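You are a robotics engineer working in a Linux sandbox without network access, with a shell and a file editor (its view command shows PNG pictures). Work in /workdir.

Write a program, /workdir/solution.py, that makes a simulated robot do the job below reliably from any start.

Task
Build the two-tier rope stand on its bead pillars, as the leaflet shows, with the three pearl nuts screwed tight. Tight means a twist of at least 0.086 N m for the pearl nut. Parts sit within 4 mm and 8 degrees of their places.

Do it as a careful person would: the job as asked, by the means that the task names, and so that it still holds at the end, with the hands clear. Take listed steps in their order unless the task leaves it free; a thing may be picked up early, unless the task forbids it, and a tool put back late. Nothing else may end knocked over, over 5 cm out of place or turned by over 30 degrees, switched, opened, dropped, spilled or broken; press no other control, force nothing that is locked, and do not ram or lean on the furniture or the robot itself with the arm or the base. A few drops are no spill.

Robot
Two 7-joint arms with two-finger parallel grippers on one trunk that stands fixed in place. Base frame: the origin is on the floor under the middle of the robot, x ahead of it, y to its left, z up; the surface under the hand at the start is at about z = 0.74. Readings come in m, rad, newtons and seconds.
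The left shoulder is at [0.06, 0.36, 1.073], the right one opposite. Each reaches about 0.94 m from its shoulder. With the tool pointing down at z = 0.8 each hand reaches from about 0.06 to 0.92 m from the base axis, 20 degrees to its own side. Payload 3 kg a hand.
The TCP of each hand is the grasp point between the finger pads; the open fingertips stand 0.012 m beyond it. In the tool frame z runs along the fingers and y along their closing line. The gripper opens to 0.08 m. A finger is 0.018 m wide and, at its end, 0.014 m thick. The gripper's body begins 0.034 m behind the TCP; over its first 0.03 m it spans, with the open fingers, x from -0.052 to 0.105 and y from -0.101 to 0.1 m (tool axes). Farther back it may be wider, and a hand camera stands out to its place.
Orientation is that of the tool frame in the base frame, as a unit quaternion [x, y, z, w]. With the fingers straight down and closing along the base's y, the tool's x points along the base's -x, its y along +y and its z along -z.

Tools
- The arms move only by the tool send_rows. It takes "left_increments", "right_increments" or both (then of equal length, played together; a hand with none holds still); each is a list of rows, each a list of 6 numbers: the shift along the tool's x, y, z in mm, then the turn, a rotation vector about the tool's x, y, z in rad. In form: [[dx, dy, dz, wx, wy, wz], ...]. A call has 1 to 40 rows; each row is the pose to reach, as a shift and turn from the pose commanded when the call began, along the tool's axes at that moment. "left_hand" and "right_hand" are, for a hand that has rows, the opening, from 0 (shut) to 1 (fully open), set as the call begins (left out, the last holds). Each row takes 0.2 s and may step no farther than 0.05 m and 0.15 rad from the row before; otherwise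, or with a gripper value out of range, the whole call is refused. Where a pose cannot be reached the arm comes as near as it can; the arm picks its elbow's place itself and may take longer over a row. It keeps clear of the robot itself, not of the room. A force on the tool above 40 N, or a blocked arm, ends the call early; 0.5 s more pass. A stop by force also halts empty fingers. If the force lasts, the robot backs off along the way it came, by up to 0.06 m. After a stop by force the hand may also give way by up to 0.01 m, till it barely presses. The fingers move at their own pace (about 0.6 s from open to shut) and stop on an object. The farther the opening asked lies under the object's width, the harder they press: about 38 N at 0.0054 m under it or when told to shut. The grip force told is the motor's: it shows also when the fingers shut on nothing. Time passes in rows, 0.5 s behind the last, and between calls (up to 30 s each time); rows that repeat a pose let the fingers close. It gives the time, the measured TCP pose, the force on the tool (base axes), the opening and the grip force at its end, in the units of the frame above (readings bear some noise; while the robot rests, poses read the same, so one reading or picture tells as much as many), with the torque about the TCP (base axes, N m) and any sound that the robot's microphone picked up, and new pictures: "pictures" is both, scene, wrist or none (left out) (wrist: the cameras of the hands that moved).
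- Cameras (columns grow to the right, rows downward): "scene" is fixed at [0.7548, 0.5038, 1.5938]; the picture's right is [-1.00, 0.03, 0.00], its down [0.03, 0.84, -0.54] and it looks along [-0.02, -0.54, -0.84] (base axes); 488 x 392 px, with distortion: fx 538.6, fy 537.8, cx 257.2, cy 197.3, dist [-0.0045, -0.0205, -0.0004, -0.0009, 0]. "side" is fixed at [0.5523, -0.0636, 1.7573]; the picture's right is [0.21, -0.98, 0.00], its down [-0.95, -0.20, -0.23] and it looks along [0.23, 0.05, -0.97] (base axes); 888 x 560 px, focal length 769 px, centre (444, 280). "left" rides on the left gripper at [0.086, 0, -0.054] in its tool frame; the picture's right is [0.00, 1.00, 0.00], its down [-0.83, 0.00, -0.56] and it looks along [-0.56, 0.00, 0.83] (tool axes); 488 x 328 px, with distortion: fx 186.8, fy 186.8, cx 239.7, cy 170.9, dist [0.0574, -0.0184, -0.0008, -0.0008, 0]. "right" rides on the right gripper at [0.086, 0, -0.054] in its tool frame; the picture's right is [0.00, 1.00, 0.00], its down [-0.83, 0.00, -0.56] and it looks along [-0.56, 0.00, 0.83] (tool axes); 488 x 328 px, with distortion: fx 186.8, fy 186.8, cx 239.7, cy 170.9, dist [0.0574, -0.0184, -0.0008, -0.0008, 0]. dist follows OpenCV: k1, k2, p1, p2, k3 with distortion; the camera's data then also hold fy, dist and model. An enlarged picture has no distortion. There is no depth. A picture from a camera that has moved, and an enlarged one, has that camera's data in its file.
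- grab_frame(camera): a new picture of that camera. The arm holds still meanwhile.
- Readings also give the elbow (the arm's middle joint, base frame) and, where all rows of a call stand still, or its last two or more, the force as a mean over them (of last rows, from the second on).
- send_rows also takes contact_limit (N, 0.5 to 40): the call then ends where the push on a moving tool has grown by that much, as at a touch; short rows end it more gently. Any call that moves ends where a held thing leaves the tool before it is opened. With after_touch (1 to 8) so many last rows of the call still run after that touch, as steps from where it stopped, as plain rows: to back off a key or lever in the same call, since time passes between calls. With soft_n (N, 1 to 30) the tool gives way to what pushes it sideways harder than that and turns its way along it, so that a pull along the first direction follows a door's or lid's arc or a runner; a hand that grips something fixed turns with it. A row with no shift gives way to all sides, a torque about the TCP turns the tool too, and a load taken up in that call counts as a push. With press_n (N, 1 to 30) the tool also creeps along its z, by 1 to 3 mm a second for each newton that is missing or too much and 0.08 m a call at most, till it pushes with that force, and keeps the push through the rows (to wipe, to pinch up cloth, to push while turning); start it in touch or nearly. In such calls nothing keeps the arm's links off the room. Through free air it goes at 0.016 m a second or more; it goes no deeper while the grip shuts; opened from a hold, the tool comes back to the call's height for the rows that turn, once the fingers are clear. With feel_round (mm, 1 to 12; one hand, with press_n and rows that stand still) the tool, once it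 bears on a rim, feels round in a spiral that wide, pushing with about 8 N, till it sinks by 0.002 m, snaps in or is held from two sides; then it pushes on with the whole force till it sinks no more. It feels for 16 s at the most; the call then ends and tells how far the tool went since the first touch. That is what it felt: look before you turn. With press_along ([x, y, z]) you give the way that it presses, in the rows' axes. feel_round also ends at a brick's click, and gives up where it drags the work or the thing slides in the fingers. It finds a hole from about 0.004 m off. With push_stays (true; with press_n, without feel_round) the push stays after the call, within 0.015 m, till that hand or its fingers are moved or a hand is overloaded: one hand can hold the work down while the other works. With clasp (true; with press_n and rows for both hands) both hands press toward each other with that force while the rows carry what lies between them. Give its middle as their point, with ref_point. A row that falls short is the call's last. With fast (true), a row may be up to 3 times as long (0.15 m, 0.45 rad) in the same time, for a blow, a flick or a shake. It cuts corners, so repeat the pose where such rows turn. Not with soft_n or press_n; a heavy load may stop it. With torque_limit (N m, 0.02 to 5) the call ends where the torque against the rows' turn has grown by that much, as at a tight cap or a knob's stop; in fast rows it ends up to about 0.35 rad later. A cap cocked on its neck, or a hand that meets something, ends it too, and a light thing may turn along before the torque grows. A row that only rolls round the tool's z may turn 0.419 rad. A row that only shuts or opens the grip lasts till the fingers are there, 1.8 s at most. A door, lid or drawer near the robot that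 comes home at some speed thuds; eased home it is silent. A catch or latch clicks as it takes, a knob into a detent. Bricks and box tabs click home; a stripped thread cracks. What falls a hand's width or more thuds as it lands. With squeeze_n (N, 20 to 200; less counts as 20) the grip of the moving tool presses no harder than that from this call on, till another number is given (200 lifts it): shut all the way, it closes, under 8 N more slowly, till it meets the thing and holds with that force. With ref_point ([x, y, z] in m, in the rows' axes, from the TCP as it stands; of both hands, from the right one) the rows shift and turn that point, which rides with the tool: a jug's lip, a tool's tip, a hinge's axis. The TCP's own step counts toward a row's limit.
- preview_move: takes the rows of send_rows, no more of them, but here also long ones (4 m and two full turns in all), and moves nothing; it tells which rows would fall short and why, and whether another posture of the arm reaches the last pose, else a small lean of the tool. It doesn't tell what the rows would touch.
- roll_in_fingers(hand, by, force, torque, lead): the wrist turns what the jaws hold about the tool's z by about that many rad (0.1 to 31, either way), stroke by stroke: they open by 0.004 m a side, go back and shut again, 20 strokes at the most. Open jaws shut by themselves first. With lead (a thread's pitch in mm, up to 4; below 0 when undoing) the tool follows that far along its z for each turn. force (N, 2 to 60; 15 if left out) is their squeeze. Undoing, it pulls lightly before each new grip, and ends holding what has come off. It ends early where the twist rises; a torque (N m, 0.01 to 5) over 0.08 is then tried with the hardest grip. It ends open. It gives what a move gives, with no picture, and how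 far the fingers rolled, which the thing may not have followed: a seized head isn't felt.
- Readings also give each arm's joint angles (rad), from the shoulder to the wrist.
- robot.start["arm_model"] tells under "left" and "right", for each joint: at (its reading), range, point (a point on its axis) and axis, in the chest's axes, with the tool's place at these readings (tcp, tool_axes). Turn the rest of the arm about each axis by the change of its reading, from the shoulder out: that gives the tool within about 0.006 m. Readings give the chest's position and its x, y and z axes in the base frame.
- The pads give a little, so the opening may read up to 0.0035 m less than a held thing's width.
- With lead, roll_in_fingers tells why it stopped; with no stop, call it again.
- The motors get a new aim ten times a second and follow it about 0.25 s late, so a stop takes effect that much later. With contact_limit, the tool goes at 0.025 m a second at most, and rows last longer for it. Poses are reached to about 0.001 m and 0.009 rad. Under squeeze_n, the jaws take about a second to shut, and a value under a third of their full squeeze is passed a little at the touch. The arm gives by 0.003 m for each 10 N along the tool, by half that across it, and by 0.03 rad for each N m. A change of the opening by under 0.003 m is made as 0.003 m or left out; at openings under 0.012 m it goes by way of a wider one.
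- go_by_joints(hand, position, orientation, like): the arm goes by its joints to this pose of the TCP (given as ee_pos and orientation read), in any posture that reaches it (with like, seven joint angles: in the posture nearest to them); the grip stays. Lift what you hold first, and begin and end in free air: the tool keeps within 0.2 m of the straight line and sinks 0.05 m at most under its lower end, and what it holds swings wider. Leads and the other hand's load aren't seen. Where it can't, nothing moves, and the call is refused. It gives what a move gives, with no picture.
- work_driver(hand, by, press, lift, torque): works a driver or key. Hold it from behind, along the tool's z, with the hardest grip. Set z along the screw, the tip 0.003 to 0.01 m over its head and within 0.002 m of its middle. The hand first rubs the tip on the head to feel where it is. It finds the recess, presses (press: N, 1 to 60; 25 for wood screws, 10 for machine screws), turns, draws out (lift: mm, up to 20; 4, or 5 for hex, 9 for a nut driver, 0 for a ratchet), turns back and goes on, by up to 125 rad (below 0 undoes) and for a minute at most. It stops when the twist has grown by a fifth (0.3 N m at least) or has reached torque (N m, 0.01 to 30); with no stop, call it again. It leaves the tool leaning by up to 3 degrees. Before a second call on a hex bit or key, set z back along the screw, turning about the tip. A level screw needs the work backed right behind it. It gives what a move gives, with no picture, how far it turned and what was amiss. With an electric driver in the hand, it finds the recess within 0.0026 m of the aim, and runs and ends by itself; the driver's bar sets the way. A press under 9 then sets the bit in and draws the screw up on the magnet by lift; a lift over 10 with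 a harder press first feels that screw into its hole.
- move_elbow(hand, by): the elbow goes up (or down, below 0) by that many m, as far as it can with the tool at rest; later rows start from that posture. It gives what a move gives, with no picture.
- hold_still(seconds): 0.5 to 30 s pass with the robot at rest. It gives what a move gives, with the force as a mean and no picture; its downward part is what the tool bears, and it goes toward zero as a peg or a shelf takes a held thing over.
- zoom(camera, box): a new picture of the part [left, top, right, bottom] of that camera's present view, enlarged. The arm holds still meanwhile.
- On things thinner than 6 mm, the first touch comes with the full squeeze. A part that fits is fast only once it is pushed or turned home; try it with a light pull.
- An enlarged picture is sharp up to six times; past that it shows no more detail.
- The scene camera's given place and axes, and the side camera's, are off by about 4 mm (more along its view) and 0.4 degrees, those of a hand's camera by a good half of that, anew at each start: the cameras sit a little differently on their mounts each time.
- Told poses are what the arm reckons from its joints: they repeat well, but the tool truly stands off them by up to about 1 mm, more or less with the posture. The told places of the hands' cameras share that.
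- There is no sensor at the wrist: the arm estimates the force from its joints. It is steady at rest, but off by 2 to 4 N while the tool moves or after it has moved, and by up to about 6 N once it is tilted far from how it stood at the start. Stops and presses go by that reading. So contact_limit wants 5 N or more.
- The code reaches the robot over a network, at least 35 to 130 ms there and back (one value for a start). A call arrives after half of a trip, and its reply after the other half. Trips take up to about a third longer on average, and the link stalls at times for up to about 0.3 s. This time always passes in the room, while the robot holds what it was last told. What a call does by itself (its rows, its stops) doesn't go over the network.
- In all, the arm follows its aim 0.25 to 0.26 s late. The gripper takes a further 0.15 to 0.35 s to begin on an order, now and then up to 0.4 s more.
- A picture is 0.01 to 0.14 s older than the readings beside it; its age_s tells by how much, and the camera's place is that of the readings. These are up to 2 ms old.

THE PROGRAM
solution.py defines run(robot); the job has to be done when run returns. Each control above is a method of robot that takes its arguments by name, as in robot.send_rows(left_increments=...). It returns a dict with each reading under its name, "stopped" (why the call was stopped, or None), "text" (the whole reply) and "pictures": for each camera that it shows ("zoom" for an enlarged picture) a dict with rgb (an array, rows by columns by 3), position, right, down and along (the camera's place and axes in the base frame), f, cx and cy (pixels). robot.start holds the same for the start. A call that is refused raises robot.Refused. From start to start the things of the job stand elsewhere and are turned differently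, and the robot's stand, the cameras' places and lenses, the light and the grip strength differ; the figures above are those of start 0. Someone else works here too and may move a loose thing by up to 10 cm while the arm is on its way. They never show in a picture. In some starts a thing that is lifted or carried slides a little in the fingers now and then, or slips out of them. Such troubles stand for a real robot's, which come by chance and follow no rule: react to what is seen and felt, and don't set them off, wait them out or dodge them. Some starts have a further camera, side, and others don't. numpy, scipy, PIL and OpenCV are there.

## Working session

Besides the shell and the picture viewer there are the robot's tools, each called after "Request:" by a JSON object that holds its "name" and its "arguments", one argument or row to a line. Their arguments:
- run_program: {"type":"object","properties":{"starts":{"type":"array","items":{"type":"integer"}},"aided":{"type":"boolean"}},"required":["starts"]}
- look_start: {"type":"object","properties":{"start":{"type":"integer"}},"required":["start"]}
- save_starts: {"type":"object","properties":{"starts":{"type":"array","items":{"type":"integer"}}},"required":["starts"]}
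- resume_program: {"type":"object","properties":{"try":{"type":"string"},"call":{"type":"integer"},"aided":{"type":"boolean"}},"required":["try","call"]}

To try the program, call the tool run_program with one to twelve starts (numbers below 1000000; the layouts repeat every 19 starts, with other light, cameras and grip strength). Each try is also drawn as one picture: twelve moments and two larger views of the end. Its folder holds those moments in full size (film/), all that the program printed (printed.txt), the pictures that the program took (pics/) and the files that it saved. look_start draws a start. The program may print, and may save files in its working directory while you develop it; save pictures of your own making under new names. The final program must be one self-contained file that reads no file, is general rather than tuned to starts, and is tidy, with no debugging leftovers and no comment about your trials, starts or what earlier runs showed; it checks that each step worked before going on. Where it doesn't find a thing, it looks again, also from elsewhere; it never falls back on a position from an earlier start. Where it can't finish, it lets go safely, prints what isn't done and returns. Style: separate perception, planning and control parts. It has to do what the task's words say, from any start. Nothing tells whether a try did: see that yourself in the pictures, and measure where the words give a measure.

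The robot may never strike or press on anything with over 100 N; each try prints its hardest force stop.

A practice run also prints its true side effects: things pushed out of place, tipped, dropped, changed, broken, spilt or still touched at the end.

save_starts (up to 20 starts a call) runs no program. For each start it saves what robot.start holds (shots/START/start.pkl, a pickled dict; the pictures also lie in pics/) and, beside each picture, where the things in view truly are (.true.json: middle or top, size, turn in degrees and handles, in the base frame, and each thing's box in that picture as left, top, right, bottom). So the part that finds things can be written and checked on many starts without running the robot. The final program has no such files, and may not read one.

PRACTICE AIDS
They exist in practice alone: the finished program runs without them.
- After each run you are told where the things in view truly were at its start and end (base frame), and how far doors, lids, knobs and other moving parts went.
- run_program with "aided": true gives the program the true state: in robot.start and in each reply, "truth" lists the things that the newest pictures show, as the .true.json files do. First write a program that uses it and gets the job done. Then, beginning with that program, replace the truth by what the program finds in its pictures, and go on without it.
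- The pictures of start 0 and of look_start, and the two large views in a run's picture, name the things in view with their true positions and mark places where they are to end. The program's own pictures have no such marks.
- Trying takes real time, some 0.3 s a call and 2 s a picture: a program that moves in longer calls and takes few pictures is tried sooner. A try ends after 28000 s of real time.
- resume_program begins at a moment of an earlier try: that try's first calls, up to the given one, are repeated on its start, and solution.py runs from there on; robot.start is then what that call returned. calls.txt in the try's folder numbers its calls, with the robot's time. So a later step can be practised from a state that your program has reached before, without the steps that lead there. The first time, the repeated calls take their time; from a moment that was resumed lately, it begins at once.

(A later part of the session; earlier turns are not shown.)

```bash
cd /workdir && grep -nE "^\[[0-9]+\] +(> |~ )?(2[3-7][0-9]) " runs/032_start164/log.txt | cut -c1-260 | head -90; grep -n "DROP" runs/032_start164/log.txt; ls runs/032_start164/pics | head -100 | tr '\n' ' '
```

```text
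224:[891]    230 386.8 r [0.4612, -0.3311, 0.9795] w 0.0798 0.0 f [0.5, -0.2, -0.7] tz 0.04 q [0.2, -0.3, -0.2, 2.7, -0.1, 0.8, 0.1] {} 
225:[893]    231 389.6 l [0.7206, 0.1695, 0.9506] w 0.08 0.0 f [0.1, 0.5, -0.9] tz 0.01 q [0.1, 0.6, 0.2, 1.6, -0.1, 1.0, 0.4] {'left_hand': 1.0} 
226:[895]     ~ 234 fit_part pearl [ 0.7382 -0.029   0.7991] tilt 0 share 0.08 ERR [44.2  5.  27.1] tilt 0/0
227:[896]     ~ 235 fit_part pearl [0.6717 0.0113 0.798 ] tilt 0 share 0.04 ERR [-22.3  45.3  26. ] tilt 0/0
228:[897]     ~ 236 fit_part pearl [ 0.6717 -0.0645  0.797 ] tilt 0 share 0.18 ERR [-22.3 -30.5  25. ] tilt 0/0
229:[902]    237 397.1 l [0.7373, 0.1695, 0.9496] w 0.08 0.1 f [0.6, 1.5, -0.8] tz -0.07 q [-0.3, 0.7, 0.7, 1.5, -0.5, 1.1, -2.2] {'left_hand': 1.0} 
230:[903]    238 398.3 l [0.7396, 0.1692, 0.9497] w 0.08 0.1 f [0.5, -1.0, -0.9] tz 0.09 q [-0.3, 0.7, 0.7, 1.5, -0.5, 1.1, -2.5] {'left_hand': 1.0} 
231:[905]     ~ 241 fit_part pearl [ 0.7357 -0.0245  0.7964] tilt 0 share 0.08 ERR [41.7  9.5 24.4] tilt 0/0
232:[905]     ~ 242 fit_part pearl [0.6706 0.0117 0.7987] tilt 0 share 0.01 ERR [-23.4  45.7  26.7] tilt 0/0
233:[906]     ~ 243 fit_part pearl [ 0.6682 -0.0625  0.7977] tilt 0 share 0.18 ERR [-25.8 -28.5  25.7] tilt 0/0
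234:[911]    244 405.7 l [0.4915, 0.3123, 0.9764] w 0.08 0.2 f [1.6, 1.4, -0.6] tz -0.05 q [-0.5, -0.2, 0.6, 2.6, 0.2, 0.8, -0.4] {} 
235:[912]    245 406.9 l [0.4601, 0.33, 0.9794] w 0.08 0.0 f [2.4, 1.6, -1.1] tz -0.05 q [-0.5, -0.4, 0.6, 2.7, 0.3, 0.8, -0.1] {} 
236:[918]    247 414.0 r [0.71, -0.1882, 0.9527] w 0.0798 0.1 f [-0.7, 0.9, -0.2] tz 0.06 q [0.3, 0.5, -0.0, 1.7, 0.0, 1.0, -2.5] {'right_hand': 1.0} 
237:[919]    248 415.3 r [0.7413, -0.1698, 0.9501] w 0.0798 0.0 f [0.7, -1.1, -0.3] tz 0.06 q [0.2, 0.6, 0.1, 1.5, -0.0, 1.0, -2.8] {'right_hand': 1.0} 
238:[921]     ~ 251 fit_part pearl [ 0.7418 -0.027   0.797 ] tilt 0 share 0.05 ERR [47.8  7.  25. ] tilt 0/0
239:[922]     ~ 252 fit_part pearl [0.6709 0.008  0.7984] tilt 0 share 0.02 ERR [-23.1  42.   26.4] tilt 0/0
240:[922]     ~ 253 fit_part pearl [ 0.6683 -0.0682  0.8004] tilt 0 share 0.04 ERR [-25.7 -34.2  28.4] tilt 0/0
241:[927]     ~ 254 recognise [ 0.7008 -0.0408  0.7748] pearl [ 0.6952 -0.0351  0.7732] tilt 0 ERR [ 1.2 -1.1  1.2] tilt 0/0
242:[929]     ~ 255 recognise [ 0.6656 -0.2017  0.7633] nut [ 0.6688 -0.201   0.7705] tilt 0 ERR [-1.2 -1.  -1.5] tilt 0/0
243:[929] > 255 put_on 2
244:[953] > 255 drag pearl [ 0.6952 -0.0351  0.7732] tilt 0
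245:[1016]    256 455.3 r [0.7083, -0.092, 0.8815] w 0.0798 0.0 f [0.3, 1.5, -0.8] tz 0.02 q [0.7, 0.7, -0.4, 1.6, 0.3, 0.9, -0.1] {'right_hand': 1.0} 
246:[1018]    257 456.5 r [0.7045, -0.0822, 0.8729] w 0.0798 0.1 f [0.0, 1.7, 0.9] tz 0.0 q [0.8, 0.8, -0.4, 1.6, 0.4, 0.9, 0.2] {'right_hand': 1.0} 
247:[1023]    258 460.5 r [0.705, -0.0829, 0.7972] w 0.0798 0.1 f [-1.3, 1.9, 1.3] tz 0.07 q [0.7, 0.9, -0.4, 1.5, 0.4, 0.8, 0.2] {'contact_limit': 6.0} stopped in row 9 (right hand): the force on the tool changed by as much as was asked; the commanded pose no
248:[1027]    259 461.3 r [0.7047, -0.0827, 0.797] w 0.0796 0.1 f [-1.1, 0.8, 4.6] tz 0.07 q [0.7, 0.9, -0.4, 1.5, 0.4, 0.8, 0.2] {} 
249:[1035]    260 463.2 r [0.7096, -0.1061, 0.7967] w 0.0796 0.1 f [0.5, -0.3, 2.5] tz 0.04 q [0.7, 0.9, -0.4, 1.6, 0.4, 0.8, 0.1] {'contact_limit': 12.0} stops so far: 1, the hardest at 40 N|stopped in row 3 (right hand): the force on the tool passed its limi
250:[1038]    261 464.8 r [0.7092, -0.1059, 0.8717] w 0.0798 0.0 f [1.2, 0.8, 1.0] tz 0.04 q [0.7, 0.7, -0.4, 1.6, 0.4, 0.9, 0.2] {} stops so far: 1, the hardest at 40 N
251:[1038] > 261 survey
252:[1041]     ~ 264 fit_part pearl [ 0.7379 -0.0264  0.7976] tilt 0 share 0.08 ERR [41.9 17.6 25.6] tilt 0/0
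253:[1042]     ~ 265 fit_part pearl [0.6712 0.0096 0.8002] tilt 0 share 0.1 ERR [-24.8  53.6  28.2] tilt 0/0
254:[1043]     ~ 266 fit_part pearl [ 0.6704 -0.0682  0.7979] tilt 0 share 0.0 ERR [-25.6 -24.2  25.9] tilt 0/0
255:[1045]    267 468.3 r [0.7199, -0.1704, 0.9504] w 0.0798 0.0 f [1.0, 0.8, 2.6] tz 0.0 q [0.7, 0.6, -0.5, 1.6, 0.3, 1.0, 0.1] {'right_hand': 1.0} stops so far: 1, the hardest at 40 N
256:[1047]     ~ 270 fit_part pearl [ 0.7393 -0.0278  0.7994] tilt 0 share 0.1 ERR [43.3 16.2 27.4] tilt 0/0
257:[1048]     ~ 271 fit_part pearl [0.6687 0.0122 0.7992] tilt 0 share 0.11 ERR [-27.3  56.2  27.2] tilt 0/0
258:[1049]     ~ 272 fit_part pearl [ 0.6698 -0.0655  0.7983] tilt 0 share 0.03 ERR [-26.2 -21.5  26.3] tilt 0/0
259:[1051]    273 473.2 r [0.4591, -0.3298, 0.9802] w 0.0798 0.0 f [2.6, 0.1, 1.4] tz -0.06 q [0.7, -0.4, -0.6, 2.7, -0.3, 0.8, 0.3] {} stops so far: 1, the hardest at 40 N
260:[1055]    275 478.0 l [0.7202, 0.1704, 0.9502] w 0.08 0.0 f [1.1, -0.6, -1.1] tz 0.01 q [0.2, 0.5, 0.1, 1.6, -0.1, 1.0, 0.3] {'left_hand': 1.0} stops so far: 1, the hardest at 40 N
261:[1058]     ~ 278 fit_part pearl [ 0.7352 -0.0297  0.7985] tilt 0 share 0.1 ERR [39.2 14.3 26.5] tilt 0/0
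262:[1058]     ~ 279 fit_part pearl [0.667  0.011  0.7968] tilt 0 share 0.08 ERR [-29.   55.   24.8] tilt 0/0
57:[107] DROP 0 blue [0, 0, 0] [-4.  3.] [([-4.0, 2.0, 23.0], 0)]
128:[374] DROP 2 blue [1, 0, 1] [-11. -67.] [([-11.0, -67.0, 22.0], 0)]
197:[697] DROP 3 pearl [1, 1, 1] [ 1. -6.] [([1.0, -6.0, 23.0], 0)]
378:[1379] DROP 7 blue [2, 2, 3] [-11.  67.] [([-14.0, 66.0, 22.0], 0)]
000_left.json 000_left.png 000_right.json 000_right.png 000_scene.json 000_scene.png 000_side.json 000_side.png 003_left.json 003_left.png 004_zoom.json 004_zoom.png 005_zoom.json 005_zoom.png 007_left.json 007_left.png 008_zoom.json 008_zoom.png 010_zoom.json 010_zoom.png 011_zoom.json 011_zoom.png 012_zoom.json 012_zoom.png 013_zoom.json 013_zoom.png 014_zoom.json 014_zoom.png 015_zoom.json 015_zoom.png 016_zoom.json 016_zoom.png 017_zoom.json 017_zoom.png 018_zoom.json 018_zoom.png 019_zoom.json 019_zoom.png 020_zoom.json 020_zoom.png 021_zoom.json 021_zoom.png 026_right.json 026_right.png 027_zoom.json 027_zoom.png 028_zoom.json 028_zoom.png 031_right.json 031_right.png 032_zoom.json 032_zoom.png 033_zoom.json 033_zoom.png 034_zoom.json 034_zoom.png 035_zoom.json 035_zoom.png 036_zoom.json 036_zoom.png 040_right.json 040_right.png 050_right.json 050_right.png 051_zoom.json 051_zoom.png 056_left.json 056_left.png 057_zoom.json 057_zoom.png 068_left.json 068_left.png 069_scene.json 069_scene.png 073_left.json 073_left.png 074_zoom.json 074_zoom.png 075_zoom.json 075_zoom.png 076_zoom.json 076_zoom.png 077_zoom.json 077_zoom.png 079_zoom.json 079_zoom.png 088_left.json 088_left.png 089_zoom.json 089_zoom.png 090_zoom.json 090_zoom.png 091_zoom.json 091_zoom.png 092_zoom.json 092_zoom.png 096_left.json 096_left.png 097_zoom.json 097_zoom.png 
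```

```bash
cd /workdir && sed -n 247,250p runs/032_start164/log.txt | cut -c1-900; sed -n 262,330p runs/032_start164/log.txt | cut -c1-250; grep -n "fit_stand" runs/032_start164/log.txt | cut -c1-150 | head -60
```

```text
[1023]    258 460.5 r [0.705, -0.0829, 0.7972] w 0.0798 0.1 f [-1.3, 1.9, 1.3] tz 0.07 q [0.7, 0.9, -0.4, 1.5, 0.4, 0.8, 0.2] {'contact_limit': 6.0} stopped in row 9 (right hand): the force on the tool changed by as much as was asked; the commanded pose now lies on the row's line, as far along as the tool got
[1027]    259 461.3 r [0.7047, -0.0827, 0.797] w 0.0796 0.1 f [-1.1, 0.8, 4.6] tz 0.07 q [0.7, 0.9, -0.4, 1.5, 0.4, 0.8, 0.2] {} 
[1035]    260 463.2 r [0.7096, -0.1061, 0.7967] w 0.0796 0.1 f [0.5, -0.3, 2.5] tz 0.04 q [0.7, 0.9, -0.4, 1.6, 0.4, 0.8, 0.1] {'contact_limit': 12.0} stops so far: 1, the hardest at 40 N|stopped in row 3 (right hand): the force on the tool passed its limit at 40 N (the readings are from after the stop); the commanded pose is now the measured one
[1038]    261 464.8 r [0.7092, -0.1059, 0.8717] w 0.0798 0.0 f [1.2, 0.8, 1.0] tz 0.04 q [0.7, 0.7, -0.4, 1.6, 0.4, 0.9, 0.2] {} stops so far: 1, the hardest at 40 N
[1058]     ~ 279 fit_part pearl [0.667  0.011  0.7968] tilt 0 share 0.08 ERR [-29.   55.   24.8] tilt 0/0
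[1059]     ~ 280 fit_part pearl [ 0.6719 -0.065   0.7966] tilt 0 share 0.17 ERR [-24.1 -21.   24.6] tilt 0/0
[1064]    281 485.3 l [0.7386, 0.1708, 0.9508] w 0.08 0.1 f [0.2, 0.2, 0.1] tz 0.05 q [-0.2, 0.7, 0.6, 1.5, -0.4, 1.1, -2.3] {'left_hand': 1.0} stops so far: 1, the hardest at 40 N
[1065]    282 486.5 l [0.7402, 0.1709, 0.9501] w 0.08 0.1 f [0.5, -0.3, -0.3] tz 0.04 q [-0.2, 0.7, 0.6, 1.5, -0.4, 1.1, -2.6] {'left_hand': 1.0} stops so far: 1, the hardest at 40 N
[1067]     ~ 285 fit_part pearl [ 0.7375 -0.0276  0.7977] tilt 0 share 0.08 ERR [41.5 16.4 25.7] tilt 0/0
[1068]     ~ 286 fit_part pearl [0.672  0.0113 0.7983] tilt 0 share 0.02 ERR [-24.   55.3  26.3] tilt 0/0
[1069]     ~ 287 fit_part pearl [ 0.6679 -0.0625  0.7975] tilt 0 share 0.14 ERR [-28.1 -18.5  25.5] tilt 0/0
[1070]     ~ 288 recognise [ 0.7014 -0.0354  0.7748] pearl [ 0.6955 -0.0425  0.7731] tilt 0 ERR [-0.5  1.5  1.1] tilt 0/0
[1070] > 288 put_on 2
[1113] > 288 drag pearl [ 0.6955 -0.0425  0.7731] tilt 0
[1149]    289 524.0 l [0.4904, 0.3125, 0.9767] w 0.08 0.0 f [2.0, -0.3, -0.7] tz 0.05 q [-0.3, -0.2, 0.4, 2.6, 0.1, 0.8, -0.3] {} stops so far: 1, the hardest at 40 N
[1151]    290 525.2 l [0.4601, 0.33, 0.9798] w 0.08 0.0 f [1.2, 0.6, -0.4] tz 0.0 q [-0.4, -0.3, 0.5, 2.7, 0.2, 0.8, -0.1] {} stops so far: 1, the hardest at 40 N
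[1154]    291 528.6 r [0.6957, -0.0422, 0.8713] w 0.0 20.9 f [-0.8, 1.5, 2.0] tz -0.01 q [0.3, 0.7, 0.2, 1.5, -0.2, 0.9, -0.4] {'right_hand': 0.0} stops so far: 1, the hardest at 40 N
[1160]    292 532.5 r [0.6965, -0.0432, 0.7973] w 0.0 21.4 f [0.5, 1.3, 1.2] tz 0.05 q [0.3, 0.9, 0.2, 1.5, -0.2, 0.8, -0.4] {'contact_limit': 6.0} stops so far: 1, the hardest at 40 N|stopped in row 9 (right hand): the force on the tool changed by a
[1164]    293 533.3 r [0.696, -0.043, 0.7973] w 0.0 21.3 f [-0.5, 0.9, 4.7] tz 0.04 q [0.3, 0.9, 0.2, 1.5, -0.2, 0.8, -0.4] {} stops so far: 1, the hardest at 40 N
[1172]    294 535.0 r [0.6733, -0.0308, 0.7972] w 0.0 21.5 f [1.7, -0.9, 3.7] tz -0.09 q [0.3, 0.8, 0.2, 1.6, -0.2, 0.8, -0.3] {'contact_limit': 12.0} stops so far: 1, the hardest at 40 N
[1175]    295 536.5 r [0.6729, -0.0305, 0.8705] w 0.0 21.6 f [0.4, 1.2, 0.4] tz 0.01 q [0.3, 0.7, 0.2, 1.6, -0.2, 0.9, -0.4] {} stops so far: 1, the hardest at 40 N
[1175] > 295 survey
[1177]     ~ 298 fit_part pearl [ 0.7363 -0.0245  0.7974] tilt 0 share 0.04 ERR [60.3  8.5 25.4] tilt 0/0
[1178]     ~ 299 fit_part pearl [0.6672 0.0102 0.7958] tilt 0 share 0.14 ERR [-8.8 43.2 23.8] tilt 0/0
[1179]     ~ 300 fit_part pearl [ 0.669  -0.0666  0.7968] tilt 0 share 0.0 ERR [ -7.  -33.6  24.8] tilt 0/0
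[1181]    301 540.9 r [0.7193, -0.1703, 0.9479] w 0.08 0.0 f [2.4, 0.2, -0.8] tz 0.02 q [0.2, 0.5, 0.0, 1.6, -0.0, 1.0, 0.3] {'right_hand': 1.0} stops so far: 1, the hardest at 40 N
[1184]     ~ 304 fit_part pearl [ 0.7362 -0.0266  0.7972] tilt 0 share 0.06 ERR [60.2  6.4 25.2] tilt 0/0
[1185]     ~ 305 fit_part pearl [0.6704 0.0109 0.7994] tilt 0 share 0.08 ERR [-5.6 43.9 27.4] tilt 0/0
[1185]     ~ 306 fit_part pearl [ 0.668  -0.0662  0.7967] tilt 0 share 0.1 ERR [ -8.  -33.2  24.7] tilt 0/0
[1188]    307 545.8 r [0.4599, -0.3301, 0.9802] w 0.08 0.0 f [0.2, 1.1, -1.0] tz 0.05 q [0.1, -0.3, -0.0, 2.7, -0.0, 0.8, 0.1] {} stops so far: 1, the hardest at 40 N
[1190]    308 548.6 l [0.7196, 0.1685, 0.9496] w 0.08 0.0 f [0.0, 1.4, -0.5] tz -0.05 q [-0.1, 0.6, 0.5, 1.6, -0.3, 1.0, 0.5] {'left_hand': 1.0} stops so far: 1, the hardest at 40 N
[1192]     ~ 311 fit_part pearl [ 0.7376 -0.0295  0.7992] tilt 0 share 0.09 ERR [61.6  3.5 27.2] tilt 0/0
[1193]     ~ 312 fit_part pearl [0.6674 0.0098 0.798 ] tilt 0 share 0.14 ERR [-8.6 42.8 26. ] tilt 0/0
[1194]     ~ 313 fit_part pearl [ 0.6725 -0.0633  0.7965] tilt 0 share 0.0 ERR [ -3.5 -30.3  24.5] tilt 0/0
[1196]     ~ 314 recognise [ 0.6748 -0.0376  0.7748] pearl [ 0.675  -0.0337  0.7738] tilt 0 ERR [-1.  -0.7  1.8] tilt 0/0
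[1196] > 314 put_on 2
[1200] > 314 pick_up left pearl [ 0.675  -0.0337  0.7738] tilt 0 [ 0.677  -0.0303  0.7813 60.     -0.      0.    ]
[1206]    315 558.2 l [0.6761, -0.0316, 0.8323] w 0.0355 0.0 f [0.3, 1.0, 0.0] tz 0.07 q [0.3, 0.9, 0.3, 1.4, -0.3, 0.9, 1.8] {'left_hand': 0.45} stops so far: 1, the hardest at 40 N
[1208]     ~ 318 fit_part pearl [ 0.6759 -0.0335  0.7729] tilt 0 share 0.73 ERR [-0.1 -0.5  0.9] tilt 0/0
[1210]    319 561.1 l [0.6772, -0.0307, 0.8159] w 0.0355 0.2 f [0.8, 0.9, -0.4] tz 0.06 q [0.3, 0.9, 0.3, 1.4, -0.3, 0.9, 1.8] {} stops so far: 1, the hardest at 40 N
[1212]    320 563.1 l [0.677, -0.0311, 0.7812] w 0.0355 0.2 f [1.8, 1.8, 0.1] tz 0.0 q [0.3, 1.0, 0.3, 1.4, -0.3, 0.8, 1.8] {'contact_limit': 6.0} stops so far: 1, the hardest at 40 N
[1215]    321 564.5 l [0.677, -0.031, 0.7813] w 0.029 27.1 f [1.8, 1.8, 0.2] tz 0.0 q [0.3, 1.0, 0.3, 1.4, -0.3, 0.8, 1.8] {'squeeze_n': 25.0, 'left_hand': 0.0} stops so far: 1, the hardest at 40 N
[1218]    322 565.5 l [0.6772, -0.0305, 0.8062] w 0.029 26.9 f [0.7, 1.5, -1.5] tz 0.08 q [0.3, 0.9, 0.3, 1.4, -0.3, 0.9, 1.8] {} stops so far: 1, the hardest at 40 N
[1220]    323 567.5 l [0.674, -0.0634, 0.893] w 0.029 27.2 f [0.3, 1.2, 0.1] tz 0.12 q [0.4, 0.8, 0.3, 1.3, -0.3, 1.0, 1.8] {} stops so far: 1, the hardest at 40 N
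[1223]     ~ 326 fit_part pearl [ 0.6728 -0.065   0.8843] tilt 0 share 0.72 ERR [-0.2 -0.   0.3] tilt 0/0
[1223]     ~ 326 fit_part pearl [ 0.6728 -0.065   0.8843] tilt 0 share 0.73 ERR [-0.2 -0.   0.3] tilt 0/0
[1223]     ~ 327 fit_stand large [ 0.6961 -0.0282  0.7496] tilt 0 share 0.7 ERR [ 0.1 -0.2  0.6] tilt 0/0 dyaw -0.3
[1224]     ~ 327 fit_stand large [ 0.6961 -0.0282  0.7496] tilt 0 share 0.7 ERR [ 0.1 -0.2  0.6] tilt 0/0 dyaw -0.3
[1225]    328 570.2 l [0.6751, -0.0643, 0.8802] w 0.029 27.6 f [1.6, 0.7, -0.9] tz -0.01 q [0.4, 0.9, 0.3, 1.3, -0.3, 1.0, 1.8] {} stops so far: 1, the hardest at 40 N
[1230]    329 573.0 l [0.6751, -0.0645, 0.8236] w 0.029 27.3 f [1.2, 0.9, -0.7] tz 0.07 q [0.4, 1.0, 0.3, 1.3, -0.3, 0.9, 1.8] {'contact_limit': 6.0} stops so far: 1, the hardest at 40 N
[1232]    330 574.2 l [0.6751, -0.0644, 0.8235] w 0.044 0.1 f [1.1, 1.0, -0.5] tz 0.07 q [0.4, 1.0, 0.3, 1.3, -0.3, 0.9, 1.8] {'left_hand': 0.55} stops so far: 1, the hardest at 40 N
[1233]    331 575.4 l [0.6744, -0.0643, 0.8923] w 0.044 0.0 f [1.1, 0.7, -2.0] tz 0.1 q [0.4, 0.8, 0.3, 1.3, -0.3, 1.0, 1.8] {} stops so far: 1, the hardest at 40 N
[1236]     ~ 334 fit_part pearl [ 0.6737 -0.0667  0.7988] tilt 0 share 0.64 ERR [-0.3 -0.7  0.8] tilt 0/0
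[1236] > 334 put_on 0
[1236] > 334 pick_up left pearl [0.7795 0.1086 0.7621] tilt 0 [  0.7795   0.1086   0.7671 -20.      -0.       0.    ]
[1240]    335 581.4 l [0.7796, 0.1082, 0.8171] w 0.044 0.0 f [-0.4, 1.2, -0.5] tz 0.1 q [0.0, 1.1, 0.5, 1.1, -0.5, 1.0, 0.2] {'left_hand': 0.55} stops so far: 1, the hardest at 40 N
[1243]     ~ 338 fit_part pearl [0.7797 0.1095 0.7625] tilt 0 share 0.86 ERR [-0.3 -0.5  0.5] tilt 0/0
[1245]    339 584.5 l [0.7799, 0.1092, 0.8025] w 0.044 0.0 f [1.5, 1.7, -1.1] tz 0.04 q [0.0, 1.1, 0.5, 1.1, -0.5, 1.0, 0.2] {} stops so far: 1, the hardest at 40 N
[1247]    340 586.5 l [0.7799, 0.1093, 0.7681] w 0.044 0.1 f [-0.7, 1.5, -0.7] tz 0.01 q [0.1, 1.2, 0.5, 1.1, -0.5, 1.0, 0.2] {'contact_limit': 6.0} stops so far: 1, the hardest at 40 N
[1252]    341 588.2 l [0.7797, 0.1092, 0.7671] w 0.0289 26.3 f [1.2, 1.8, -1.1] tz -0.05 q [0.1, 1.2, 0.5, 1.1, -0.5, 1.0, 0.2] {'squeeze_n': 25.0, 'left_hand': 0.0} stops so far: 1, the hardest at 40 N
[1254]    342 589.4 l [0.7794, 0.1088, 0.7929] w 0.0289 27.0 f [0.4, 1.3, -0.9] tz -0.08 q [0.0, 1.1, 0.5, 1.1, -0.5, 1.0, 0.2] {} stops so far: 1, the hardest at 40 N
[1257]    343 592.0 l [0.7403, -0.0282, 0.8882] w 0.0289 27.3 f [0.7, 0.2, -0.1] tz 0.09 q [0.2, 1.1, 0.5, 1.0, -0.5, 1.2, 0.3] {} stops so far: 1, the hardest at 40 N
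[1260]     ~ 346 fit_part pearl [ 0.7405 -0.0285  0.8839] tilt 0 share 0.75 ERR [ 0.5 -0.5  0.9] tilt 0/0
[1260]     ~ 346 fit_part pearl [ 0.7404 -0.0285  0.8839] tilt 0 share 0.76 ERR [ 0.4 -0.5  0.9] tilt 0/0
[1261]     ~ 347 fit_stand large [ 0.6959 -0.0283  0.7497] tilt 0 share 0.69 ERR [-0.1 -0.3  0.7] tilt 0/0 dyaw 0.1
[1261]     ~ 347 fit_stand large [ 0.6959 -0.0283  0.7497] tilt 0 share 0.69 ERR [-0.1 -0.3  0.7] tilt 0/0 dyaw 0.1
[1263]    348 594.7 l [0.7395, -0.0283, 0.8766] w 0.0289 26.8 f [0.5, 0.0, 0.4] tz -0.02 q [0.2, 1.1, 0.5, 1.0, -0.5, 1.2, 0.3] {} stops so far: 1, the hardest at 40 N
[1267]    349 597.4 l [0.7392, -0.0284, 0.8229] w 0.0288 26.8 f [0.4, 1.1, 0.0] tz -0.08 q [0.3, 1.2, 0.5, 1.0, -0.5, 1.1, 0.3] {'contact_limit': 6.0} stops so far: 1, the hardest at 40 N
[1269]    350 598.8 l [0.7393, -0.0284, 0.823] w 0.0438 0.1 f [0.5, 1.1, 0.2] tz -0.07 q [0.3, 1.2, 0.5, 1.0, -0.5, 1.1, 0.3] {'left_hand': 0.55} stops so far: 1, the hardest at 40 N
[1270]    351 600.0 l [0.7396, -0.0283, 0.8886] w 0.0438 0.0 f [1.2, 2.0, -1.0] tz -0.07 q [0.3, 1.1, 0.5, 1.0, -0.5, 1.2, 0.3] {} stops so far: 1, the hardest at 40 N
[1273]     ~ 354 fit_part pearl [ 0.7403 -0.0289  0.7987] tilt 0 share 0.66 ERR [-0.7 -0.9  0.7] tilt 0/0
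[1273] > 354 put_on 1
[1273] > 354 pick_up left pearl [0.85   0.2483 0.7617] tilt 0 [   0.8494    0.2477    0.7668 -130.      -10.        0.    ]
6:[7]     ~ 7 fit_stand large [ 0.7839 -0.0519  0.7498] tilt 0 share 0.73 ERR [-1.1 -1.9  0.8] tilt 0/0 dyaw -0.2
33:[46]     ~ 36 fit_stand large [ 0.7856 -0.0501  0.749 ] tilt 0 share 0.68 ERR [ 0.6 -0.1 -0. ] tilt 0/0 dyaw -0.0
34:[46]     ~ 36 fit_stand large [ 0.7856 -0.05    0.749 ] tilt 0 share 0.68 ERR [ 0.6 -0.  -0. ] tilt 0/0 dyaw -0.0
41:[71]     ~ 44 fit_stand large [ 0.6955 -0.0275  0.7491] tilt 0 share 0.69 ERR [0.5 0.5 0.1] tilt 0/0 dyaw 0.0
42:[71]     ~ 44 fit_stand large [ 0.6955 -0.0275  0.7491] tilt 0 share 0.69 ERR [0.5 0.5 0.1] tilt 0/0 dyaw 0.0
91:[292]     ~ 93 fit_stand large [ 0.6949 -0.0282  0.7496] tilt 0 share 0.76 ERR [-0.1 -0.2  0.6] tilt 0/0 dyaw -0.2
92:[293]     ~ 93 fit_stand large [ 0.6949 -0.0282  0.7496] tilt 0 share 0.76 ERR [-0.1 -0.2  0.6] tilt 0/0 dyaw -0.2
109:[334]     ~ 113 fit_stand large [ 0.6948 -0.028   0.7497] tilt 0 share 0.73 ERR [-0.2  0.   0.7] tilt 0/0 dyaw 0.0
110:[335]     ~ 113 fit_stand large [ 0.6948 -0.028   0.7497] tilt 0 share 0.73 ERR [-0.2  0.   0.7] tilt 0/0 dyaw 0.0
178:[654]     ~ 182 fit_stand large [ 0.6946 -0.0281  0.7494] tilt 0 share 0.71 ERR [-0.4 -0.1  0.4] tilt 0/0 dyaw -0.3
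179:[654]     ~ 182 fit_stand large [ 0.6946 -0.0281  0.7494] tilt 0 share 0.72 ERR [-0.4 -0.1  0.4] tilt 0/0 dyaw -0.3
304:[1223]     ~ 327 fit_stand large [ 0.6961 -0.0282  0.7496] tilt 0 share 0.7 ERR [ 0.1 -0.2  0.6] tilt 0/0 dyaw -0.3
305:[1224]     ~ 327 fit_stand large [ 0.6961 -0.0282  0.7496] tilt 0 share 0.7 ERR [ 0.1 -0.2  0.6] tilt 0/0 dyaw -0.3
322:[1261]     ~ 347 fit_stand large [ 0.6959 -0.0283  0.7497] tilt 0 share 0.69 ERR [-0.1 -0.3  0.7] tilt 0/0 dyaw 0.1
323:[1261]     ~ 347 fit_stand large [ 0.6959 -0.0283  0.7497] tilt 0 share 0.69 ERR [-0.1 -0.3  0.7] tilt 0/0 dyaw 0.1
340:[1298]     ~ 367 fit_stand large [ 0.6958 -0.0281  0.7493] tilt 0 share 0.71 ERR [-0.2 -0.1  0.3] tilt 0/0 dyaw -0.1
341:[1298]     ~ 367 fit_stand large [ 0.6958 -0.0281  0.7493] tilt 0 share 0.71 ERR [-0.2 -0.1  0.3] tilt 0/0 dyaw -0.1
358:[1337]     ~ 387 fit_stand large [ 0.6959 -0.0281  0.7495] tilt 0 share 0.64 ERR [-0.1 -0.1  0.5] tilt 0/0 dyaw -0.2
359:[1337]     ~ 387 fit_stand large [ 0.6959 -0.0281  0.7495] tilt 0 share 0.64 ERR [-0.1 -0.1  0.5] tilt 0/0 dyaw -0.2
502:[1969]     ~ 529 fit_stand large [ 0.6961 -0.0281  0.7497] tilt 0 share 0.68 ERR [ 0.1 -0.1  0.7] tilt 0/0 dyaw -0.3
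503:[1969]     ~ 529 fit_stand large [ 0.6961 -0.0281  0.7497] tilt 0 share 0.68 ERR [ 0.1 -0.1  0.7] tilt 0/0 dyaw -0.3
563:[2092]     ~ 591 fit_stand large [ 0.6964 -0.0281  0.7494] tilt 0 share 0.66 ERR [ 0.4 -0.1  0.4] tilt 0/0 dyaw -0.1
564:[2093]     ~ 591 fit_stand large [ 0.6964 -0.0281  0.7494] tilt 0 share 0.66 ERR [ 0.4 -0.1  0.4] tilt 0/0 dyaw -0.1
```

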